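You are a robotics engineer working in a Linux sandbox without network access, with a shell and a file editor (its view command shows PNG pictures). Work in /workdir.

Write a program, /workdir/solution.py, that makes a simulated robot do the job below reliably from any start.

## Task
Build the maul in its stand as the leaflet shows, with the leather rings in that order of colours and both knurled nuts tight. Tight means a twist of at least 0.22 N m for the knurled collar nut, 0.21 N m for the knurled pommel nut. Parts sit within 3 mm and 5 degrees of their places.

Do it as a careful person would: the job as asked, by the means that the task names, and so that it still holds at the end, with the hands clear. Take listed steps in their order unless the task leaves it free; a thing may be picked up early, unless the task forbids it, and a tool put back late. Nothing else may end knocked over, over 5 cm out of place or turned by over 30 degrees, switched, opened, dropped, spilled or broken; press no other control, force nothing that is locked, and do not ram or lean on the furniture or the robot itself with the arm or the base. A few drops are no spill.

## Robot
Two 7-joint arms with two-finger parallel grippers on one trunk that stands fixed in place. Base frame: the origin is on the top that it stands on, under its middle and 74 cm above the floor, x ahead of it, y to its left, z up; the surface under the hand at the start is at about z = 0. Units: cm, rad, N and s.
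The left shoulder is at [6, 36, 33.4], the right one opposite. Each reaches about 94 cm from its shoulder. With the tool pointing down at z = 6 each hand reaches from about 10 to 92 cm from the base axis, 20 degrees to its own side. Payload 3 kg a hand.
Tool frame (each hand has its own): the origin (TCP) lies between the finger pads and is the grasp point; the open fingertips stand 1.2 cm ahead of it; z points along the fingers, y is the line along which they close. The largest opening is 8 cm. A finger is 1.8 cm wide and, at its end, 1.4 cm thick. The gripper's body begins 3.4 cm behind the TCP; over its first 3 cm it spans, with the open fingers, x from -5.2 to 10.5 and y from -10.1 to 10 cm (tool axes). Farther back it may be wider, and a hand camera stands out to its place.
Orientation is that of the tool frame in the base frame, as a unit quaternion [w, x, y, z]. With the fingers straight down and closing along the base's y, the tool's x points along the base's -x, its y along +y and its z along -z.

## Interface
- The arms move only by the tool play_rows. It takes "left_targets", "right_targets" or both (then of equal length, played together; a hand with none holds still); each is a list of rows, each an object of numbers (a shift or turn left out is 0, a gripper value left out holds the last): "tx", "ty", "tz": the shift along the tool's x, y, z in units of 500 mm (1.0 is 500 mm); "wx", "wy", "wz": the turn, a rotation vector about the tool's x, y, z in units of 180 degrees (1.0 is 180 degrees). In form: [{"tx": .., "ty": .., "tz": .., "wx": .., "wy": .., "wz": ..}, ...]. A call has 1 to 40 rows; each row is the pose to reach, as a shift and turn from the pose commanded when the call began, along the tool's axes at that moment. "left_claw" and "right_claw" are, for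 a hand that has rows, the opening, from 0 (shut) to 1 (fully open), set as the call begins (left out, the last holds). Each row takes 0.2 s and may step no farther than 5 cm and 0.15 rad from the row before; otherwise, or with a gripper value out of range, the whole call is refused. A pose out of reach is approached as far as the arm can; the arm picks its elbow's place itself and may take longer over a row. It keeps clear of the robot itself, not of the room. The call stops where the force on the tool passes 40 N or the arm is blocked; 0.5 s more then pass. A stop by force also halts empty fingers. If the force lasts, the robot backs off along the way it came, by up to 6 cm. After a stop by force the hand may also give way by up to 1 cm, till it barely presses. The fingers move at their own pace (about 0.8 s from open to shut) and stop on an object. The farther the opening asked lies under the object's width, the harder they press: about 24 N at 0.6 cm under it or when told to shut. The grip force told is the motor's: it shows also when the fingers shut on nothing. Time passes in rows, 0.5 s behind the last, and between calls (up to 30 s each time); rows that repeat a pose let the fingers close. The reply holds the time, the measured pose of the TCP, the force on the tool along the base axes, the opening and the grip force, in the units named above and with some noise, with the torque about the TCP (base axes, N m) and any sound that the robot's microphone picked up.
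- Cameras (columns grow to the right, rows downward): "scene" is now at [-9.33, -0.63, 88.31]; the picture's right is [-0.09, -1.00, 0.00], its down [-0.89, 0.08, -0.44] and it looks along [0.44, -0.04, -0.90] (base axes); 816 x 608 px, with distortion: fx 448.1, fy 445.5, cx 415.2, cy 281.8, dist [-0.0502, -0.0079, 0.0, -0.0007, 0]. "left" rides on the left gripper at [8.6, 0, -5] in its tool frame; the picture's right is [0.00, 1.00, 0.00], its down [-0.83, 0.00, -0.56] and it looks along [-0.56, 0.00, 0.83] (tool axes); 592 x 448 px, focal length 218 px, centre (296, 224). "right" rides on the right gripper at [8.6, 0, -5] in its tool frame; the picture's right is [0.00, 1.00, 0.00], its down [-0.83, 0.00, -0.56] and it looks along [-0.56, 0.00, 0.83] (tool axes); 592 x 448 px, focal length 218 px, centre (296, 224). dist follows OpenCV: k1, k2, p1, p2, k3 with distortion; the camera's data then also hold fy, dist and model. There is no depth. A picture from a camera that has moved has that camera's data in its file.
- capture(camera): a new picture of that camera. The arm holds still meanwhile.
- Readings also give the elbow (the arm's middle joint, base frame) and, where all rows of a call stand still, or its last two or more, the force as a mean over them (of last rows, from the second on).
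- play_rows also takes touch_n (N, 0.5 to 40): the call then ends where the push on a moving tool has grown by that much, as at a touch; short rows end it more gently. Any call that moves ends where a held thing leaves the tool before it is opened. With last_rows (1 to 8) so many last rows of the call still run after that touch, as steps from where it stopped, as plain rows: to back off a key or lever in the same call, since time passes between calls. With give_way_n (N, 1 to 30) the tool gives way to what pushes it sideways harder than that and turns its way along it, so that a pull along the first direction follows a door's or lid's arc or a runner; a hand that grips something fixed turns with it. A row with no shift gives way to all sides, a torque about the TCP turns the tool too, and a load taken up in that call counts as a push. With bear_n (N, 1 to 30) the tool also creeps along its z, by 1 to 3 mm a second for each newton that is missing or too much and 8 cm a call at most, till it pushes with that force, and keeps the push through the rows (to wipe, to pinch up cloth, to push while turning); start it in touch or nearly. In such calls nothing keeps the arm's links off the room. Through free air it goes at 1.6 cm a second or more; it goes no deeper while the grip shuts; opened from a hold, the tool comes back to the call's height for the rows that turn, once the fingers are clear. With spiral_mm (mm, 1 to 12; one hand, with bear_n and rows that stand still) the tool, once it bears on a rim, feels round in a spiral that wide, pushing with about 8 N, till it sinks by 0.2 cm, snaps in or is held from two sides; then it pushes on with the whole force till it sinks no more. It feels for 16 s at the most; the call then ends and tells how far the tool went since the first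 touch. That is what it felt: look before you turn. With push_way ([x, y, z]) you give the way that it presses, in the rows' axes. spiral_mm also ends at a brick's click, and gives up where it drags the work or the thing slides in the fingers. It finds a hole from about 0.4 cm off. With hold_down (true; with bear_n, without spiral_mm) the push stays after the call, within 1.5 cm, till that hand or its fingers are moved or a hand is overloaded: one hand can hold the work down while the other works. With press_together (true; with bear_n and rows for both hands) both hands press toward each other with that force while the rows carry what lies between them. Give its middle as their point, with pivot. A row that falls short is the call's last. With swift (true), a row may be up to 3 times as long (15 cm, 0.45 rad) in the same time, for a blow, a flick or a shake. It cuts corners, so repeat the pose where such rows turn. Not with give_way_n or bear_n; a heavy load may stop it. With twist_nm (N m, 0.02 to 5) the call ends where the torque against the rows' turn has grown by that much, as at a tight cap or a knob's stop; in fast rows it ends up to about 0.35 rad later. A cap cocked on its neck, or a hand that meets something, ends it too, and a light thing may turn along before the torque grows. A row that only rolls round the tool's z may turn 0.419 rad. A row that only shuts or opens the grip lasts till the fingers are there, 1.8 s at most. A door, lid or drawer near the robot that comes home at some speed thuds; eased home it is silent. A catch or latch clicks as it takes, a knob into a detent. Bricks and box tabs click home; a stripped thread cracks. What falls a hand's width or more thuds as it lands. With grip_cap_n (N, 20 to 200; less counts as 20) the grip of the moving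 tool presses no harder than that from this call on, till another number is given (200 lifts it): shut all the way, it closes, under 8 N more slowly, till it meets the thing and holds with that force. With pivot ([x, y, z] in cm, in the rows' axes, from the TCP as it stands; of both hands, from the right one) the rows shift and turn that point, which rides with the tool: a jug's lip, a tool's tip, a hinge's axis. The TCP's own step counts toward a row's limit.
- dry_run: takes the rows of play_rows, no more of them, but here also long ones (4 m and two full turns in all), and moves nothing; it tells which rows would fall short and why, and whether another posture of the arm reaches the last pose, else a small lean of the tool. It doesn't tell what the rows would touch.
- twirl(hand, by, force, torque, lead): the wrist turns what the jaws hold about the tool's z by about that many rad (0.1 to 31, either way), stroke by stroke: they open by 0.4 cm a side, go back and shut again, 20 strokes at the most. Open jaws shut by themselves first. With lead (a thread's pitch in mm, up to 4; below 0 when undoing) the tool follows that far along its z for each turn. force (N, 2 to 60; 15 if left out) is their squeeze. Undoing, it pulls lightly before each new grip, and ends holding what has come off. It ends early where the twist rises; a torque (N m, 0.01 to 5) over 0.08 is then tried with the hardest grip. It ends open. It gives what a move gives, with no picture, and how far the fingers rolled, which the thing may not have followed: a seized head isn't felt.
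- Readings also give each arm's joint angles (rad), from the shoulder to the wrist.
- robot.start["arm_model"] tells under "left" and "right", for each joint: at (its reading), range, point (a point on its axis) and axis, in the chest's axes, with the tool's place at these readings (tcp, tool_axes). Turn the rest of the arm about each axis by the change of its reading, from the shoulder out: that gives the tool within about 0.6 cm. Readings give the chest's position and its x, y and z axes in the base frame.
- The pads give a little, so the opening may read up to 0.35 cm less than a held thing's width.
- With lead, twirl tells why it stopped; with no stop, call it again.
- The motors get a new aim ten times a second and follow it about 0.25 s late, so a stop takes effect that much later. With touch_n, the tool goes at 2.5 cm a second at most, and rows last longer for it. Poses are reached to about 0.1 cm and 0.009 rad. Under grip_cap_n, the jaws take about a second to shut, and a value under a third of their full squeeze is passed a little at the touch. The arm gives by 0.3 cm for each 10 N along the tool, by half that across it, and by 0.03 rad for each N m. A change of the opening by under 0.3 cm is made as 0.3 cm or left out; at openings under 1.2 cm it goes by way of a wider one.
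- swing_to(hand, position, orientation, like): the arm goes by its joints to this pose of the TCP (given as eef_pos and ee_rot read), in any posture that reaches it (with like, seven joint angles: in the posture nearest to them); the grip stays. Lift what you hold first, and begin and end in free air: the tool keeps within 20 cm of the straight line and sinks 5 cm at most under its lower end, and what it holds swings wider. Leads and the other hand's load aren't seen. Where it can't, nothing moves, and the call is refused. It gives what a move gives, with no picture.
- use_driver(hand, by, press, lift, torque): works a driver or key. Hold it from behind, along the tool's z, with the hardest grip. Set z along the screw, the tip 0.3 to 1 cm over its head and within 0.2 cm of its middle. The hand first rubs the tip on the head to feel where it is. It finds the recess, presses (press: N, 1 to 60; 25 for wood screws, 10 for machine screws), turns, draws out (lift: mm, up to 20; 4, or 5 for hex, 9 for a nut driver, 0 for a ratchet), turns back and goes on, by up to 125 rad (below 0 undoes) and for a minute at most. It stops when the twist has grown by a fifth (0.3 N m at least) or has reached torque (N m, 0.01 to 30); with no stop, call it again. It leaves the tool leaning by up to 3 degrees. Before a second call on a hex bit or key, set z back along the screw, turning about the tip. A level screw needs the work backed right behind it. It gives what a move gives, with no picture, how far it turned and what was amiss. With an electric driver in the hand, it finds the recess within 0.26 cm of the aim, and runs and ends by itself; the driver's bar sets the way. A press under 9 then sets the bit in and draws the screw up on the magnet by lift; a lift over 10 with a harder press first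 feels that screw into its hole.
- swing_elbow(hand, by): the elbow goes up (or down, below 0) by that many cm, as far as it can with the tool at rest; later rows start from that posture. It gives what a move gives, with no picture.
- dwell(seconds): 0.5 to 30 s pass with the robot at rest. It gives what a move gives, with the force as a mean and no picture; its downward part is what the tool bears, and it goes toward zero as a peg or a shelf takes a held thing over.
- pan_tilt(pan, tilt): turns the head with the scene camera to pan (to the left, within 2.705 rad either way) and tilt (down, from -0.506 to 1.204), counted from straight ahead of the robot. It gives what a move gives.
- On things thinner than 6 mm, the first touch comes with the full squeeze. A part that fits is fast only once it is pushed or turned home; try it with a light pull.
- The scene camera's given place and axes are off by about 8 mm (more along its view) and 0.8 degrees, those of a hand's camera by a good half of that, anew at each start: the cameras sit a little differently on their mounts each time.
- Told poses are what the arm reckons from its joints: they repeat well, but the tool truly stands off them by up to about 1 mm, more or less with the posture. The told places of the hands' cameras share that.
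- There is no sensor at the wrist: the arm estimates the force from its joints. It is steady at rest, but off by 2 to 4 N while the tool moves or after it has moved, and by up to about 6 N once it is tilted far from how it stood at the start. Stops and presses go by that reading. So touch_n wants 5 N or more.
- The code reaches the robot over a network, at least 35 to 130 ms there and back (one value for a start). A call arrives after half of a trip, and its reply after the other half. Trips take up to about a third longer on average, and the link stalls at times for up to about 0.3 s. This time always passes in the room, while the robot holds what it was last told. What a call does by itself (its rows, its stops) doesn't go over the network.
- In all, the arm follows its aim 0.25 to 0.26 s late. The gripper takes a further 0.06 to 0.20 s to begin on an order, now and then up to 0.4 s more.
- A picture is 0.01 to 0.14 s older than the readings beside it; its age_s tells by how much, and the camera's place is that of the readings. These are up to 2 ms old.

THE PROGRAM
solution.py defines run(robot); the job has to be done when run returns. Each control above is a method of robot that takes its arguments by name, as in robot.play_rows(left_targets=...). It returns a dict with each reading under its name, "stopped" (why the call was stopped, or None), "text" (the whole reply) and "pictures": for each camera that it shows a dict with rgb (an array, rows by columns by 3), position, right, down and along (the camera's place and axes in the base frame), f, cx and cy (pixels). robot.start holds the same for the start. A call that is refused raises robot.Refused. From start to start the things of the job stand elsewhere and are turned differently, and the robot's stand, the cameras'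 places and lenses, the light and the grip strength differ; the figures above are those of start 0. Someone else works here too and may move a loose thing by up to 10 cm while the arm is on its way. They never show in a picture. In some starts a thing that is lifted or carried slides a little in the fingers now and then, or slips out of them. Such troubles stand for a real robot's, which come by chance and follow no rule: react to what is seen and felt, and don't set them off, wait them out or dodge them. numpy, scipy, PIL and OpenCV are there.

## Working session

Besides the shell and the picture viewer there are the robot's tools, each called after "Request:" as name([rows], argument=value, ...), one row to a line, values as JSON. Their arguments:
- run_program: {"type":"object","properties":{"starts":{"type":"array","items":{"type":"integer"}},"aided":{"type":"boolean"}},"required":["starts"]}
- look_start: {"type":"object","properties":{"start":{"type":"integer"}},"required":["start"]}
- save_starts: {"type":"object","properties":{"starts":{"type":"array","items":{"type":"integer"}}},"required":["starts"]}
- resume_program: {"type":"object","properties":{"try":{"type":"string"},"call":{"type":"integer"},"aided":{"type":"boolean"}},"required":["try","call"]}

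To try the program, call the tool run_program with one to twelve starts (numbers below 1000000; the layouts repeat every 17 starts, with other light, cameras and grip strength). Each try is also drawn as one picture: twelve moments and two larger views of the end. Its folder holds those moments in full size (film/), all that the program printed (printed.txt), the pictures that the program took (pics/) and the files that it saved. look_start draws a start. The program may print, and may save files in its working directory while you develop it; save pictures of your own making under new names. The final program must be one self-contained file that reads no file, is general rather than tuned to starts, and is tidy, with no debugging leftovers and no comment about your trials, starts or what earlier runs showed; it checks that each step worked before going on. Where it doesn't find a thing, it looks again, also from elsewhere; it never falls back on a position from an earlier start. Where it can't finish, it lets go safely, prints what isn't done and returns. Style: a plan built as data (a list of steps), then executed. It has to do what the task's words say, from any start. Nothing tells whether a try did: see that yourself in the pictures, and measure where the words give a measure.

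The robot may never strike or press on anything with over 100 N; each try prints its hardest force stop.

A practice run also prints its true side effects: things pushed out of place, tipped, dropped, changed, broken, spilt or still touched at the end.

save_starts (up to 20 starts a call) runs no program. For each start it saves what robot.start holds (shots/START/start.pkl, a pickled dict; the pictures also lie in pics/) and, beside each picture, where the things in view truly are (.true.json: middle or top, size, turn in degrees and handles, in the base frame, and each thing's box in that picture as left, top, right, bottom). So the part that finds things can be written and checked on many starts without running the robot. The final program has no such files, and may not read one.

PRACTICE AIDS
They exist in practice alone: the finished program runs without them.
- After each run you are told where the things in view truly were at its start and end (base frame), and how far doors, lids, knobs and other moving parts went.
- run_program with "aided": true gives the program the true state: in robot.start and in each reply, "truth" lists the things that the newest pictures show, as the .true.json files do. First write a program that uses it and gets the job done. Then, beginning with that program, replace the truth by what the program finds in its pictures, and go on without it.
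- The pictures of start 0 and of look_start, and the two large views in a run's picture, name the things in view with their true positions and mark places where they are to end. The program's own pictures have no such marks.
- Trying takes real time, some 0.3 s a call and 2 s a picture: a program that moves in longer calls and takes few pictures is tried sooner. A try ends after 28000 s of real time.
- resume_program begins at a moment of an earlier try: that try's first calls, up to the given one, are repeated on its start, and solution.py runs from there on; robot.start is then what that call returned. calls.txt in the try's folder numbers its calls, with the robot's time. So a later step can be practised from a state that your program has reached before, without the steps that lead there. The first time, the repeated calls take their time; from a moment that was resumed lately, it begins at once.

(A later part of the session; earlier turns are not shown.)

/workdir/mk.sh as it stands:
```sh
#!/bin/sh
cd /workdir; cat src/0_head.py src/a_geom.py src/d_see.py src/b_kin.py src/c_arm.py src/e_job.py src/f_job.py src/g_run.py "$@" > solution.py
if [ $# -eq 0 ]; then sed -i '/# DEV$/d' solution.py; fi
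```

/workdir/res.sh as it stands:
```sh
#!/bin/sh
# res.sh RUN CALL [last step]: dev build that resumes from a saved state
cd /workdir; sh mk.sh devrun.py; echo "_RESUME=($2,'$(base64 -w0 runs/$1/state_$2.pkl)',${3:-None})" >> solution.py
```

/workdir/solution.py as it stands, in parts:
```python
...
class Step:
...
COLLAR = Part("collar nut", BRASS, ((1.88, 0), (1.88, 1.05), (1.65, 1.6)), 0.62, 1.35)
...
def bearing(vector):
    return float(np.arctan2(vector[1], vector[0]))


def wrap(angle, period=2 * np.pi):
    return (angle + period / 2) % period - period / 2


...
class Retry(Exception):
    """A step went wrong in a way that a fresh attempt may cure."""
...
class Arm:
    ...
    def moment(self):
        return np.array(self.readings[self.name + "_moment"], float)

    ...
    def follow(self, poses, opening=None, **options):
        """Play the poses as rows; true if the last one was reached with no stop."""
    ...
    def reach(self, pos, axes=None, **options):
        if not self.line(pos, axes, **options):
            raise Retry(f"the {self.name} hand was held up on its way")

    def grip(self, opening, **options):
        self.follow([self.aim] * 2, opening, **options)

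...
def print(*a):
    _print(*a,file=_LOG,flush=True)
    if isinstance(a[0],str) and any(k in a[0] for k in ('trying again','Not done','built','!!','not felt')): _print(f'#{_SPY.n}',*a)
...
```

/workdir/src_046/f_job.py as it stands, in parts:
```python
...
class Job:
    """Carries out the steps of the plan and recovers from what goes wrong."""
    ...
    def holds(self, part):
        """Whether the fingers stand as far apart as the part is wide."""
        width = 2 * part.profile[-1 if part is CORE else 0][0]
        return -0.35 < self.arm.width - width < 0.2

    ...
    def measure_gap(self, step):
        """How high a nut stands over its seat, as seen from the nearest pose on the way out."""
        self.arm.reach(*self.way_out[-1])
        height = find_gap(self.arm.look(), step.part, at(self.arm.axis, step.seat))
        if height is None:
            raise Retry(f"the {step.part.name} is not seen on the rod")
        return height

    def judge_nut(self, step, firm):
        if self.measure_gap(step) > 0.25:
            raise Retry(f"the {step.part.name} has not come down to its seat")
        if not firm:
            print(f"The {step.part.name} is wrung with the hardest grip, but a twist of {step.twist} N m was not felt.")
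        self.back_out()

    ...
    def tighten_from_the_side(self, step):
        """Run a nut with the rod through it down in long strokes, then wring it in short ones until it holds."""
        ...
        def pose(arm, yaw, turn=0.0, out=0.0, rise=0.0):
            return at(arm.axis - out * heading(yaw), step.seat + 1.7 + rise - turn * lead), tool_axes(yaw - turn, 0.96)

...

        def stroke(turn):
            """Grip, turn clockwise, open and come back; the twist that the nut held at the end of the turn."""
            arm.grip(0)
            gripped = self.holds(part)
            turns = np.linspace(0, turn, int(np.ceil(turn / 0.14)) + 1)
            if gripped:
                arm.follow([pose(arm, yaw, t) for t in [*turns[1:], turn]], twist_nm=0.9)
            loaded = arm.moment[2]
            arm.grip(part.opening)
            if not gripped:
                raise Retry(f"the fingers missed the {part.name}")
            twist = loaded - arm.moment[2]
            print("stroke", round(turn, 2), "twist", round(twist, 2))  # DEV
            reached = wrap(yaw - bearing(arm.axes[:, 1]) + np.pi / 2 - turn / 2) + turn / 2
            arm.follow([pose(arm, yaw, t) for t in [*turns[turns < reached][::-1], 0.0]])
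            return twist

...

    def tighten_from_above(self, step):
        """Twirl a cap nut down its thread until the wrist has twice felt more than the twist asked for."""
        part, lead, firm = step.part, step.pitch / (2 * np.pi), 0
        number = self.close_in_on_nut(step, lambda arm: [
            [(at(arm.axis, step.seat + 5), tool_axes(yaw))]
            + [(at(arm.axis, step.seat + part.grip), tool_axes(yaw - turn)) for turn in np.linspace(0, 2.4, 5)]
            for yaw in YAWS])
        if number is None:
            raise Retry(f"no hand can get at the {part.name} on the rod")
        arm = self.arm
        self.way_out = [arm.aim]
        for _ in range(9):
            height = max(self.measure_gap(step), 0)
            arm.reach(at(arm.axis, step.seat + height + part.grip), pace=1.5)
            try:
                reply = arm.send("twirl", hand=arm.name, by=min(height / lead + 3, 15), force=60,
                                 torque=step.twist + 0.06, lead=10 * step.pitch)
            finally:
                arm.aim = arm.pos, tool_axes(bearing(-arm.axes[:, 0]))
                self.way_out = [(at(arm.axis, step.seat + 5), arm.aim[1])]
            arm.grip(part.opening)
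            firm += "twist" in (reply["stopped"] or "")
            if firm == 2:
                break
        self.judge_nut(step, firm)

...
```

```bash
cd /workdir && cat runs/047_start84/printed.txt | cut -c1-260; ls runs | tail -20; for s in 69 70 73 74 75 76 77 78 80 81 82 84; do echo "== $s"; grep "^stroke" runs/046_start$s/printed.txt runs/046_start$s/log.txt 2>/dev/null | awk '{printf "%s/%s ", $2,$4}' | cut -c1-700; echo; done
```

```text
left 1.6 [-0.83  0.06  0.14  2.83  1.24  1.02 -2.84]
0 0.35 3 grip 0.1 5.15 5.15 M -0.23 -0.14 -0.13 -0.12 lag -2 1 [-0.1 -0.6 -0.2] [28.0, 114.0]
0 0.35 3 grip 0.0 5.15 5.15 M -0.14 -0.09 -0.1 -0.08 lag 3 4 [-0.6 -0.6 -0.3] [28.0, 114.0]
1 0.35 3 grip 24.7 3.72 3.65 M -0.19 -0.12 -0.13 -0.15 lag 2 2 [ 0.  -0.2 -0.4] [28.0, 114.0]
1 0.35 3 grip 25.1 3.72 3.65 M -0.15 -0.17 -0.16 -0.26 lag -1 1 [ 1.2 -1.5 -1.2] [28.0, 114.0]
0 0.35 3 grip 0.0 5.15 5.15 M -0.23 -0.33 -0.28 -0.29 lag 2 2 [ 0.9 -0.4 -0.2] [28.0, 114.0]
1 0.35 3 grip 24.9 3.72 3.65 M -0.14 -0.05 -0.09 -0.11 lag 2 3 [1.3 1.6 1.1] [28.0, 114.0]
0 0.15 3 grip 0.0 5.15 5.15 M -0.21 -0.21 -0.22 -0.22 lag -2 -1 [-0.3 -0.3 -0.7] [28.0, 114.0]
1 0.15 3 grip 25.1 3.72 3.72 M -0.03 0.1 0.08 -0.12 lag 4 1 [ 1.4 -0.8 -0.4] [28.0, 114.0]
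1 0.15 3 grip 25.1 3.72 3.75 M -0.09 0.0 -0.04 -0.15 lag 4 1 [ 1.4  1.6 -0.5] [28.0, 114.0]
0 0.35 8 grip 0.0 5.12 5.12 M -0.21 -0.09 -0.09 -0.09 lag 1 3 [-0.9 -1.   0.1] [28.0, 114.0]
1 0.35 8 grip 24.9 3.72 3.65 M -0.21 -0.13 -0.13 -0.18 lag 2 2 [0.7 0.9 0.3] [28.0, 113.0]
1 0.35 8 grip 24.8 3.72 3.65 M -0.11 0.09 0.06 -0.1 lag 0 1 [-1.9 -1.1  0.1] [28.0, 113.0]
#567 The maul is built.
cpu 1 calls 568
043_start62
043_start63
043_start65
043_start66
043_start67
044_start61
045_start60
046_start69
046_start70
046_start73
046_start74
046_start75
046_start76
046_start77
046_start78
046_start80
046_start81
046_start82
046_start84
047_start84
== 69
2.4/0.03 2.4/0.0 2.4/-0.11 2.4/0.0 2.4/-0.01 2.4/-0.01 2.4/0.0 2.4/0.01 2.4/-0.01 2.4/-0.02 2.4/-0.03 2.4/0.02 2.4/-0.07 2.4/0.06 2.4/-0.01 1.79/-0.04 1.79/0.02 0.35/0.0 0.35/0.0 0.35/-0.02 0.35/-0.02 0.35/0.09 0.35/0.4 0.35/0.41 

== 70
2.36/-0.01 2.36/-0.01 2.36/0.01 2.36/-0.1 2.36/0.0 2.36/-0.03 2.36/-0.02 2.36/-0.02 2.36/0.02 2.36/-0.02 2.36/-0.03 2.36/0.02 2.36/0.07 2.36/-0.03 0.35/0.02 0.35/-0.02 0.35/-0.07 0.35/-0.04 0.35/0.01 0.35/-0.03 0.35/0.0 0.35/0.02 0.35/0.03 0.35/0.03 0.35/0.02 0.35/-0.03 0.35/-0.01 0.35/0.24 0.35/0.56 

== 73
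2.39/0.04 2.39/-0.1 2.39/0.11 2.39/0.03 2.39/0.01 2.39/0.02 2.39/0.04 2.39/-0.04 2.39/0.01 2.39/-0.45 2.39/-0.14 2.39/-0.08 2.39/0.0 2.39/0.07 2.39/0.01 0.35/-0.03 0.35/-0.04 0.35/0.0 0.35/0.26 0.35/-0.14 0.35/0.07 0.35/-0.07 0.35/0.69 

== 74
2.26/-0.03 2.26/0.18 2.26/-0.01 2.26/-0.01 2.26/-0.01 2.26/0.01 2.26/0.0 2.26/0.06 2.26/0.0 2.26/0.01 2.26/-0.02 2.26/-0.05 2.26/0.02 2.26/-0.06 2.26/0.05 0.35/-0.02 0.35/-0.01 0.35/0.03 0.35/0.02 0.35/-0.1 0.35/-0.03 0.35/0.01 0.35/-0.01 0.35/-0.01 0.35/0.02 0.35/0.01 0.35/0.09 0.35/0.8 0.35/0.56 

== 75
2.29/0.09 2.29/0.07 2.29/-0.02 2.29/0.06 2.29/0.01 2.29/-0.02 2.29/0.06 2.29/-0.01 2.29/-0.04 2.29/-0.07 2.29/-0.06 2.29/0.05 2.29/0.09 2.29/-0.02 2.29/-0.07 0.35/0.04 0.35/-0.01 0.35/0.04 0.35/0.14 0.35/0.09 0.35/-0.02 0.35/-0.01 0.35/0.05 0.35/0.03 0.35/0.23 0.35/0.58 

== 76
2.32/0.01 2.32/-0.02 2.32/-0.01 2.32/-0.02 2.32/-0.08 2.32/0.02 2.32/0.04 2.32/0.03 2.32/-0.04 2.32/-0.04 2.32/-0.02 2.32/-0.06 2.32/0.0 2.32/0.04 2.32/0.0 0.35/0.02 0.35/0.0 0.35/-0.01 0.35/-0.09 0.35/0.09 0.35/-0.13 0.35/0.03 0.35/-0.17 0.35/0.05 0.35/0.28 0.35/0.55 

== 77
2.38/-0.08 2.38/-0.01 2.38/0.02 2.38/-0.04 2.38/-0.02 2.38/-0.05 2.38/0.0 2.38/-0.03 2.38/-0.07 2.38/-0.02 2.38/-0.01 2.38/-0.01 2.38/0.04 2.38/0.01 2.38/0.04 0.35/-0.01 0.35/0.01 0.35/0.0 0.35/0.0 0.35/-0.02 0.35/-0.04 0.35/0.19 0.35/0.31 0.35/0.34 

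== 78
2.33/0.03 2.33/0.01 2.33/-0.02 2.33/-0.06 2.33/-0.03 2.33/0.0 2.33/0.0 2.33/-0.02 2.33/0.04 2.33/-0.15 2.33/-0.1 2.33/-0.14 2.33/-0.04 2.33/0.05 2.33/0.04 2.33/0.13 0.35/0.0 0.35/0.21 0.35/0.63 0.35/0.4 

== 80
2.3/0.01 2.3/-0.02 2.3/-0.02 2.3/-0.03 2.3/0.0 2.3/-0.03 2.3/0.05 2.3/-0.01 2.3/-0.02 2.3/0.0 2.3/-0.02 2.3/-0.02 2.3/0.01 2.3/0.0 0.35/0.01 0.35/0.01 0.35/0.02 0.35/0.05 0.35/0.0 0.35/0.04 0.35/0.01 0.35/-0.04 0.35/0.04 0.35/0.0 0.35/-0.03 0.35/-0.03 0.35/0.01 0.35/-0.01 0.35/0.0 0.35/0.03 0.35/0.22 0.35/0.35 0.35/0.04 0.35/0.33 

== 81
2.32/0.0 2.32/0.01 2.32/0.05 2.32/0.0 2.32/-0.02 2.32/0.07 2.32/-0.03 2.32/-0.02 2.32/-0.03 2.32/0.09 2.32/0.03 2.32/0.03 2.32/-0.09 2.32/-0.02 2.32/0.03 2.32/0.03 0.35/0.03 0.35/0.01 0.35/0.1 0.35/0.36 0.35/0.14 0.35/0.01 0.35/0.11 0.35/0.05 0.35/-0.01 0.35/0.15 0.35/0.15 0.35/0.06 0.35/0.03 0.35/0.01 0.35/0.21 0.35/0.12 0.35/0.12 0.35/0.05 0.35/0.09 0.35/0.05 0.35/0.14 0.35/0.04 0.35/0.15 0.35/0.03 0.35/0.04 0.35/-0.21 0.35/0.1 0.35/0.05 0.35/0.09 0.35/0.08 0.35/-0.01 0.35/0.13 0.35/0.12 0.35/0.06 0.35/0.1 0.35/0.07 

== 82
2.36/0.05 2.36/-0.02 2.36/-0.01 2.36/-0.02 2.36/0.02 2.36/-0.01 2.36/0.09 2.36/0.02 2.36/0.04 2.36/0.0 2.36/0.08 2.36/-0.08 2.36/0.02 2.36/0.07 0.35/-0.01 0.35/0.0 0.35/0.03 0.35/-0.02 0.35/-0.05 0.35/-0.03 0.35/-0.01 0.35/0.0 0.35/-0.09 0.35/-0.16 0.35/-0.04 0.35/-0.02 0.35/0.01 0.35/0.12 0.35/0.32 0.35/0.21 0.35/0.05 0.35/0.14 0.35/0.24 

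== 84
1.6/0.0 1.6/-0.02 1.6/0.0 1.6/-0.05 1.6/0.01 1.6/-0.05 1.6/-0.14 1.6/-0.05 1.6/0.1 1.6/0.05 1.6/-0.02 1.6/-0.02 1.6/-0.04 1.6/-0.08 1.6/-0.02 1.6/0.02 1.6/-0.02 1.6/0.03 1.6/-0.02 1.6/-0.15 0.35/-0.01 0.35/-0.02 0.35/0.05 0.35/-0.03 0.35/-0.02 0.35/-0.02 0.35/0.0 0.35/0.0 0.35/0.03 0.35/-0.03 0.35/-0.06 0.35/-0.01 0.35/0.04 0.35/0.02 0.35/-0.03 0.35/-0.02 0.35/0.08 0.35/0.18 0.35/0.1 0.35/0.1 0.35/0.03 0.35/-0.02 0.35/0.16 0.35/0.09 0.35/0.16 0.35/0.09 0.35/0.12 0.35/-0.02 0.35/0.16 0.35/0.12 0.35/0.1 0.35/0.15 0.35/0.07 0.35/0.08 0.35/0.17 0.35/0.1 
```

```bash
cd /workdir && python - <<'EOF'
p='src/f_job.py'
s=open(p).read()
a=s.index("        def stroke(turn):")
b=s.index("    def tighten_from_above")
new='''        def turn_to(goal, **options):
            now = wrap(yaw - bearing(arm.aim[1][:, 1]) + np.pi / 2 - span / 2) + span / 2
            if abs(goal - now) > 0.01:
                turns = np.linspace(now, goal, int(abs(goal - now) / 0.14) + 2)
                arm.follow([pose(arm, yaw, turn) for turn in [*turns[1:], goal]], **options)

        def stroke(start, turn):
            """Grip at one angle, turn clockwise and open; the twist that the nut held at the end of the turn."""
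            turn_to(start)
            arm.grip(0)
            gripped = self.holds(part)
            w0 = arm.width  # DEV
            if gripped:
                turn_to(start + turn, twist_nm=0.9)
            loaded = arm.moment[2]
            w1 = arm.width  # DEV
            arm.grip(part.opening)
            twist = loaded - arm.moment[2]
            print("stroke", round(turn, 2), "twist", round(twist, 2), round(start, 2), w0, w1)  # DEV
            turn_to(0)
            if not gripped:
                raise Retry(f"the fingers missed the {part.name}")
            return twist

        for _ in range(5):
            left = self.measure_gap(step) / lead
            arm.reach(*pose(arm, yaw), pace=1.5)
            strokes = int(np.ceil((left - 3) / span))
            if left < 5.5 or any(stroke(0, (left - 3) / strokes) > step.twist + 0.1 for _ in range(strokes)):
                break
        # The fingers bite best on the rising flank of a knurl, so the short strokes begin at staggered angles.
        wrung = (stroke(count % 4 * 0.13, short) for count in range(40))
        self.judge_nut(step, list(islice((twist for twist in wrung if twist > step.twist + 0.06), 2)))

'''
s=s[:a]+new+s[b:]
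open(p,'w').write(s)
EOF
cat > probe3.py <<'EOF'

def _probe(self, step):
    global islice
    islice=lambda it,n: [x for x,_ in zip(it,range(4))]
    self.tighten_from_the_side(Step("tighten_from_the_side", COLLAR, 9.0, twist=0.22, pitch=0.175))
Job.thread=_probe
EOF
sh res.sh 046_start84 486 8; cat probe3.py >> solution.py
```

```text
(no output)
```

Request:
resume_program(try="046_start84", call=486, aided=true)

```text
start 84: the program ran to its end; ended at 891 s after 79 calls; force stops 0; side effects: none; picture: runs/048_start84/film.png
truly, at the start (base frame, cm): maul core middle [25.0, 52.8, 10.2], turned -45.0 degrees; wide brass washer middle [35.3, 70.4, 0.4], turned 66.0 degrees; nylon head middle [10.7, 63.7, 3.0], turned -74.0 degrees; black leather ring middle [39.4, 23.4, 0.5], turned 54.0 degrees; cream leather ring middle [37.9, 6.4, 0.5], turned 169.0 degrees; brown leather ring middle [27.2, 39.6, 0.5], turned -50.0 degrees; brown leather ring middle [41.9, 17.0, 0.5], turned -24.0 degrees; red leather ring middle [18.8, 48.1, 0.5], turned 73.0 degrees; brown leather ring middle [41.7, 50.8, 0.5], turned -127.0 degrees; brown leather ring middle [30.5, 28.3, 0.5], turned -105.0 degrees; cream leather ring middle [57.6, 14.8, 0.5], turned -126.0 degrees; black leather ring middle [13.6, 19.4, 0.5], turned 3.0 degrees; butt plate middle [38.5, 60.5, 0.4], turned 2.0 degrees; knurled collar nut middle [39.4, 32.7, 0.8], turned -146.0 degrees; knurled pommel nut middle [42.8, 70.7, 1.1], turned 150.0 degrees; letter m type middle [43.0, -9.5, 1.3], turned -90.0 degrees
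truly, at the end (base frame, cm): maul core middle [36.0, 44.5, 11.4], turned 28.0 degrees; wide brass washer middle [36.0, 44.5, 2.6], turned -26.0 degrees; nylon head middle [35.9, 44.5, 6.0], turned 177.0 degrees; black leather ring middle [39.4, 23.4, 0.5], turned 54.0 degrees; cream leather ring middle [37.9, 6.4, 0.5], turned 169.0 degrees; brown leather ring middle [41.9, 17.0, 0.5], turned -24.0 degrees; brown leather ring middle [30.5, 28.3, 0.5], turned -105.0 degrees; cream leather ring middle [57.6, 14.8, 0.5], turned -126.0 degrees; black leather ring middle [13.6, 19.4, 0.5], turned 3.0 degrees; butt plate middle [38.5, 60.5, 0.4], turned 2.0 degrees; knurled collar nut middle [36.0, 44.5, 9.8], turned 111.0 degrees; knurled pommel nut middle [42.8, 70.7, 1.1], turned 150.0 degrees; name stamp leaflet middle [60.4, -29.5, 13.3], turned -90.0 degrees
#564 The maul is built.
cpu 1 calls 565
```

```bash
cd /workdir && grep -E "^stroke|find_gap" runs/048_start84/log.txt | cut -c1-200
```

```text
#491 find_gap collar nut -0.09 TRUE [36.0, 44.5, 9.8] yaw 114.0 tilt 0 z [9.0, 10.6]
stroke 0.35 twist 0.11 0.0 3.72 3.65
stroke 0.35 twist 0.42 0.13 3.72 3.68
stroke 0.35 twist 0.27 0.26 3.7 3.75
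stroke 0.35 twist 0.04 0.39 3.65 3.72
stroke 0.35 twist -0.01 0.0 3.72 3.68
stroke 0.35 twist 0.3 0.13 3.74 3.7
stroke 0.35 twist 0.28 0.26 3.71 3.74
stroke 0.35 twist 0.16 0.39 3.65 3.72
stroke 0.35 twist -0.02 0.0 3.72 3.67
stroke 0.35 twist 0.39 0.13 3.74 3.67
stroke 0.35 twist 0.31 0.26 3.71 3.74
stroke 0.35 twist 0.12 0.39 3.65 3.72
stroke 0.35 twist 0.04 0.0 3.71 3.68
stroke 0.35 twist 0.33 0.13 3.75 3.68
#560 find_gap collar nut -0.09 TRUE [36.0, 44.5, 9.8] yaw 111.0 tilt 0 z [9.0, 10.6]
```

```bash
cd /workdir && python - <<'EOF'
p='src/f_job.py'
s=open(p).read()
s=s.replace("for count in range(40))","for count in range(60))").replace("step.twist + 0.06), 2)))","step.twist + 0.05), 3)))")
open(p,'w').write(s)
EOF
cat src/e_job.py src/a_geom.py
```

```text
# ---------------------------------------------------------------- the bench

YAWS = np.radians(np.arange(0, 360, 15))
MAUL = ("rod", "handle", "head")


def box(origin, low, high):
    return solid(origin, 0, [(sign * axis, corner) for sign, corner in ((-1, low), (1, high)) for axis in np.eye(3)])


def board(edge, yaw, right, left):
    """A leaflet that leans back from its lower edge, with all that lies behind it."""
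    return solid(edge, yaw, [((-0.866, 0, 0.5), (-0.8, 0, 0)), (UP, 27.3 * UP),
                             ((0, -1, 0), (0, right, 0)), ((0, 1, 0), (0, left, 0))])


def grasp_paths(part, foot, tilts, standoff):
    """Straight approaches to an upright part from all around; a tilted hand takes it with the fingertips."""
    paths = []
    for tilt in tilts:
        height = max(part.grip, 1.2 * np.cos(tilt) + 0.9 * abs(np.sin(tilt)) + 0.13)
        for yaw in YAWS:
            grasp, axes = at(foot, height) - np.clip(tilt, -0.5, 0.5) * heading(yaw), tool_axes(yaw, tilt)
            paths.append([(grasp - back * axes[:, 2], axes) for back in (standoff, 7.5, 4.5, 2, 0)])
    return paths


class Bench:
    """What is known of the stand, the loose parts and the room, and the ways of finding out."""

    def __init__(self, robot):
        self.room = Room()
        readings = dict(robot.start)
        self.arms = left, right = [Arm(robot, readings, name, self.room) for name in ("left", "right")]
        left.other, right.other = right, left
        self.builders = []  # the arms that can work over the stand
        self.scene_mount = np.zeros(6)
        self.stand = self.leaflet = None
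        self.stack_top = 0.0
        self.loose = []
        self.mistaken = []  # places where a closer look showed no part
        self.wanted = [step.part for step in PLAN if step.adds_part]
        self.room.posts["mast foot"] = (0, 0, 5.2, 9)
        self.room.solids["mast bracket"] = box((0, 0), (-10, -2.7, 9), (7.3, 2.7, 11))
        self.room.solids["mast"] = solid((0, 0), 0, [((1, 0, 0.2), (1.5, 0, 11)), ((-1, 0, -0.2), (-2, 0, 11)),
                                                     ((0, 1, 0), (0, 1.7, 0)), ((0, -1, 0), (0, -1.7, 0))])

    # Choosing and moving an arm

    def park(self, arm):
        """Turn an arm as far away from the bench as the walls allow."""
        if arm.is_parked:
            return
        places = [(turn * np.sign(arm.chain.shoulder[1]), reach) for turn in np.linspace(0, 2, 9) for reach in (42, 58)]
        poses = [(at(arm.chain.shoulder + reach * heading(turn), 42), tool_axes(turn)) for turn, reach in places]
        bias = np.abs(places) @ [2, 0.05]
        for _, number, posture in arm.rank([[pose] for pose in poses], bias=bias, seeds=1)[:4]:
            if arm.swing(posture, poses[number]):
                break
        arm.parking = arm.joints

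    def take_up(self, options, opening=None, ignore=(), seeds=10):
        """Bring a hand to the start of the best tool path that it can really follow.

        Options are (arm, paths, bias); the answer is the arm and the path's number, or None."""
        ranked = [(merit - 0.3 * arm.is_parked, arm, paths[number], number, posture) for arm, paths, bias in options
                  for merit, number, posture in arm.rank(paths, opening, ignore, bias, seeds)]
        tried = []
        for _, arm, path, number, posture in sorted(ranked, key=lambda option: -option[0]):
            if len(tried) < 6 and all(np.abs(posture - other).max() > 0.4 for other in tried):
                tried.append(posture)
                self.park(arm.other)
                if arm.swing(posture, path[0]) and (len(path) == 1 or arm.can_follow(path, opening, ignore)):
                    return arm, number
        return None

    def look_down_on(self, spot, arms, yaws=YAWS[::2]):
        """A hand camera's view of a spot on the bench, or None if no hand gets there."""
        paths = [[(at(spot - back * heading(yaw), 29.5), tool_axes(yaw))] for yaw in yaws for back in (7, 1, 15, -4)]
        chosen = self.take_up([(arm, paths, np.tile([1, 0.5, 0, -0.5], len(yaws))) for arm in arms])
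        return chosen and chosen[0].look()

    # Getting to know the room

    def scene_view(self, spot):
        """The head camera's view toward a spot, with both arms out of the way."""
        for arm in self.arms:
            self.park(arm)
        arm.send("pan_tilt", pan=bearing(spot - [-10, 0, 0]), tilt=1.1)
        return View(arm.send("capture", camera="scene")["pictures"]["scene"], self.scene_mount)

    def set_walls(self, ahead, right):
        self.room.solids["wall ahead"] = solid((ahead, 0), 0, [((-1, 0, 0), (0, 0, 0))])
        self.room.solids["wall on the right"] = solid((0, right), 0, [((0, 1, 0), (0, 0, 0))])

    def prepare(self):
        """Find the stand, calibrate all cameras on it, and map the bench."""
        for arm in self.arms:
            arm.reach(at(arm.pos, max(arm.pos[2], 36)), opening=8)
        extent = np.concatenate([arm.chain.place(arm.balls, arm.joints)[0] for arm in self.arms])
        self.set_walls(max(58, extent[:, 0].max() + 6), min(-68, extent[:, 1].min() - 6))
        self.room.solids["unseen parts"] = box((0, 0), (-10, -200, 0), (200, 200, 22))
        self.room.solids["leaflet"] = box((0, 0), (46, -200, 0), (200, 200, 27.3))
        for side in (10, 40, -20):
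            spot = np.array([32.0, side, 0])
            seen = find_stand(self.scene_view(spot), spot, (25, 60))
            if self.calibrate_from_afar(self.arms[0], spot if seen is None else seen):
                break
        else:
            raise Retry("the stand was not found")
        self.stand = self.arms[0].axis
        self.set_walls(self.stand[0] + 36.5, self.stand[1] - 109)
        self.room.solids["stand"] = box(self.stand, (-3.4, -5.8, 0), (3.4, 5.8, SOCKET_TOP))
        self.room.solids["next leaflet"] = board(self.stand + [14.5, 0, 0], 0, -200, -52)
        self.arms[1].parking = None
        self.calibrate_from_afar(self.arms[1], self.stand)
        scene = self.scene_view(self.stand)
        mount, _, quality = calibrate([scene], self.scene_mount, self.stand, 8.0, known=True)
        self.scene_mount = mount if quality > 0.75 else self.scene_mount
        scene.correct(self.scene_mount)
        self.leaflet = next(filter(None, (find_leaflet(view, self.stand) for view in [scene, *self.arms[0].views])), None)
        if self.leaflet is None:
            raise Retry("the leaflet was not found")
        self.room.solids["leaflet"] = board(self.leaflet.edge, self.leaflet.yaw, -22, 22)
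        self.survey(self.wanted, scene)
        del self.room.solids["unseen parts"]
        self.builders = [arm for arm in self.hands[::-1] if self.calibrate_from_close(arm)]
        if not self.builders:
            raise Retry("no hand gets a close view of the stand")

    @property
    def hands(self):
        """The arms whose cameras are calibrated."""
        return [arm for arm in self.arms if arm.axis is not None]

    def calibrate_from_afar(self, arm, guess):
        """View the stand from all sides; its place and the camera's mount both follow from the views."""
        facing, arm.views = bearing(guess - arm.chain.shoulder), []
        for turn, aside in ((0, 0), (1.5, 9), (3.0, -9), (-1.5, 9), (-0.5, -9)):
            yaws = facing + turn + np.array([-0.5, -0.25, 0, 0.25, 0.5])
            view = self.look_down_on(guess + aside * heading(facing + turn + np.pi / 2), [arm], yaws)
            if view and not arm.views:
                guess = find_stand(view, guess, 22)
                if guess is None:
                    return False
            if view and view.shows(placed(stand_outline(), guess)[0]).all():
                arm.views.append(view)
        return len(arm.views) > 1 and self.accept_calibration(arm, guess, 2.5, 0.9)

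    def calibrate_from_close(self, arm):
        """Add views from as near as the work will be done; true if the arm can work over the stand."""
        yaws, count = YAWS, len(arm.views)
        for _ in range(2):
            paths = [[(at(arm.axis + 2 * heading(yaw), z), tool_axes(yaw)) for z in (28, 21, 14, 8)] for yaw in yaws]
            chosen = self.take_up([(arm, paths, 0)])
            if chosen:
                arm.reach(*paths[chosen[1]][-1])
                arm.views.append(arm.look())
                arm.reach(*paths[chosen[1]][0])
                yaws = yaws[chosen[1]] + np.pi + np.linspace(-1, 1, 9)
        return len(arm.views) > count and self.accept_calibration(arm, arm.axis, 0.6, 0.75)

    @staticmethod
    def accept_calibration(arm, guess, leeway, least):
        mount, axis, quality = calibrate(arm.views, arm.mount, guess, leeway)
        if quality > least:
            arm.mount, arm.axis = mount, axis
        return quality > least

    # Keeping track of the parts

    def note_maul(self, top):
        """Keep the arms clear of the maul, whose stack has grown to a height; 0 for an empty stand."""
        self.stack_top = top
        for name, radius, height in zip(MAUL, (0.7, 1.95, 2.7), (ROD_TIP * (top > 0), top, min(top, 9))):
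            self.room.posts[name] = (*self.stand[:2], radius, height)

    def note(self, things):
        self.loose = things
        self.room.posts = {name: post for name, post in self.room.posts.items() if isinstance(name, str)}
        for thing in things:
            self.room.posts[thing] = (*thing.foot[:2], thing.part.radius + 0.15, thing.part.height)

    def forget(self, thing):
        self.note([other for other in self.loose if other is not thing])

    def is_behind_maul(self, eye, thing):
        ray = np.linspace(thing.foot + thing.part.height * UP, eye, 200)
        return ((np.hypot(*(ray - self.stand).T[:2]) < 1.2) & (ray[:, 2] < self.stack_top + 0.5)).any()

    def scan(self, view, centre, half):
        """Note the parts that a view shows around a place, and give them."""
        close = np.linalg.norm(view.eye - centre) < 30
        seen = find_parts(view, dict.fromkeys(self.wanted), centre, half, self.leaflet, 0.48 if close else 0.55)
        seen = [thing for thing in seen
                if (np.abs(thing.foot - self.stand)[:2] > [4.3, 6.7]).any() and not self.is_behind_maul(view.eye, thing)
                and (close or all(gap(thing.foot, place) > 1.5 for place in self.mistaken))]
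        self.note(seen + [old for old in self.loose if all(gap(old.foot, new.foot) > 3 for new in seen)])
        return seen

    def missing(self, parts):
        return any(parts.count(part) > sum(thing.part is part for thing in self.loose) for part in parts)

    def survey(self, parts, scene=None):
        """Look for parts all over the bench: from the head, and where that fails from the hands."""
        self.scan(scene or self.scene_view(self.stand), self.stand + [-1, -3, 0], (38, 46))
        for spot in self.stand + [(x, y, 0) for x in (-20, 0, 18) for y in (28, 0, -28)]:
            if not self.missing(parts):
                return
            view = self.look_down_on(spot, self.hands)
            if view:
                self.scan(view, spot, 20)

    def locate(self, part):
        if self.missing([part]):
            self.survey([part])
        if self.missing([part]):
            self.mistaken.clear()
            raise Retry(f"no {part.name} is to be seen")
        return max((thing for thing in self.loose if thing.part is part), key=lambda thing: thing.score)

    def confirm(self, view, thing, half):
        """A part's exact place as a close view shows it; its neighbours are noted anew."""
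        for seen in self.scan(view, thing.foot, half):
            if seen.part is thing.part and gap(seen.foot, thing.foot) < 1.2:
                sharpen(view, seen)
                return seen
        self.forget(thing)
        self.mistaken.append(thing.foot)
        raise Retry(f"the {thing.part.name} is not where it was seen")

    def approach(self, thing):
        """Bring a hand, as upright as can be, to the start of a way to grasp a part; the arm and that way."""
        part = thing.part
        steep = [-0.78, 0.7, -1.0] if part is HEAD else [-0.78]
        for tilts, standoff in (([0], 13.5), ([0, 0.26, -0.26], 8), ([0.5, -0.5], 8), (steep, 8)):
            paths, bias = grasp_paths(part, thing.foot, tilts, standoff), -3 * np.repeat(np.abs(tilts), len(YAWS))
            options = [(arm, paths, bias + 6 * (arm in self.builders)) for arm in self.hands]
            chosen = self.take_up(options, part.opening, [thing], 10 * len(tilts) + 10)
            if chosen:
                return chosen[0], paths[chosen[1]]
        raise Retry(f"no hand can get at the {part.name}")

    def is_handy(self, thing):
        """Whether a hand that builds could take a part from straight above."""
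        paths = grasp_paths(thing.part, thing.foot, [0], 8)
        return any(merit > 2 for arm in self.builders for merit, _, _ in arm.rank(paths, thing.part.opening, [thing]))

    def will_be_hemmed_in(self, thing):
        """Whether the maul, by the time that a part is wanted, would keep the hands from it."""
        if gap(thing.foot, self.stand) > 12 or thing.part is CORE:
            return False
        self.note_maul(max(step.seat for step in PLAN if step.part is thing.part))
        handy = self.is_handy(thing)
        self.note_maul(0)
        return not handy

    def free_spots(self, part):
        """Places beside the stand with room to put a part down and take it again, the best first."""
        spots = level_grid(self.stand - 5 * heading(0), (12, 28), 4.0).reshape(-1, 3)
        room = self.room.gaps(spots[:, None] + UP, np.zeros(1))
        away = np.linalg.norm(spots - self.stand, axis=1)
        reach = np.min([np.linalg.norm((spots - arm.chain.shoulder)[:, :2], axis=1) for arm in self.arms], 0)
        merit = np.minimum(room, 6) - 0.1 * np.abs(away - 15) + 0.2 * np.minimum(reach, 38)
        for i in np.argsort(-merit):
            if room[i] > part.radius + 2 and away[i] > 12 and self.is_handy(Sighting(part, spots[i], 1.0)):
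                yield spots[i]
# ---------------------------------------------------------------- geometry

UP = np.array([0.0, 0.0, 1.0])
TOOL_DOWN = np.diag([-1.0, 1.0, -1.0])


def rot(vector):
    return Rotation.from_rotvec(vector).as_matrix()


def rotvec(matrix):
    return Rotation.from_matrix(matrix).as_rotvec()


def tool_axes(yaw, tilt=0.0):
    """Fingers down with the camera looking along yaw; tilt swings the fingers that way."""
    return rot([0, 0, yaw]) @ rot([0, -tilt, 0]) @ TOOL_DOWN


def heading(angle):
    return np.array([np.cos(angle), np.sin(angle), 0.0])


def bearing(vector):
    return float(np.arctan2(vector[1], vector[0]))


def wrap(angle, period=2 * np.pi):
    return (angle + period / 2) % period - period / 2


def at(point, z):
    return np.array([point[0], point[1], z], float)


def unit(vectors):
    return vectors / np.maximum(np.linalg.norm(vectors, axis=-1, keepdims=True), 1e-9)


def righting(direction):
    """The smallest turn that makes a direction point straight up."""
    return rot(unit(np.cross(direction, UP)) * np.arccos(np.clip(direction[..., 2:], -1, 1)))


def gap(a, b):
    """Distance between two points as seen from above."""
    return float(np.hypot(a[0] - b[0], a[1] - b[1]))


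def spokes(count):
    angles = np.arange(count) * 2 * np.pi / count
    return np.stack([np.cos(angles), np.sin(angles), np.zeros(count)], 1)


def level_grid(centre, half, step):
    """Points on a level rectangle around a centre, as rows along x and columns along y."""
    x, y = (step * np.arange(-round(h / step), round(h / step) + 1) for h in np.broadcast_to(half, 2))
    return np.stack(np.meshgrid(x, y, [0.0], indexing="ij"), -1)[:, :, 0] + centre
```

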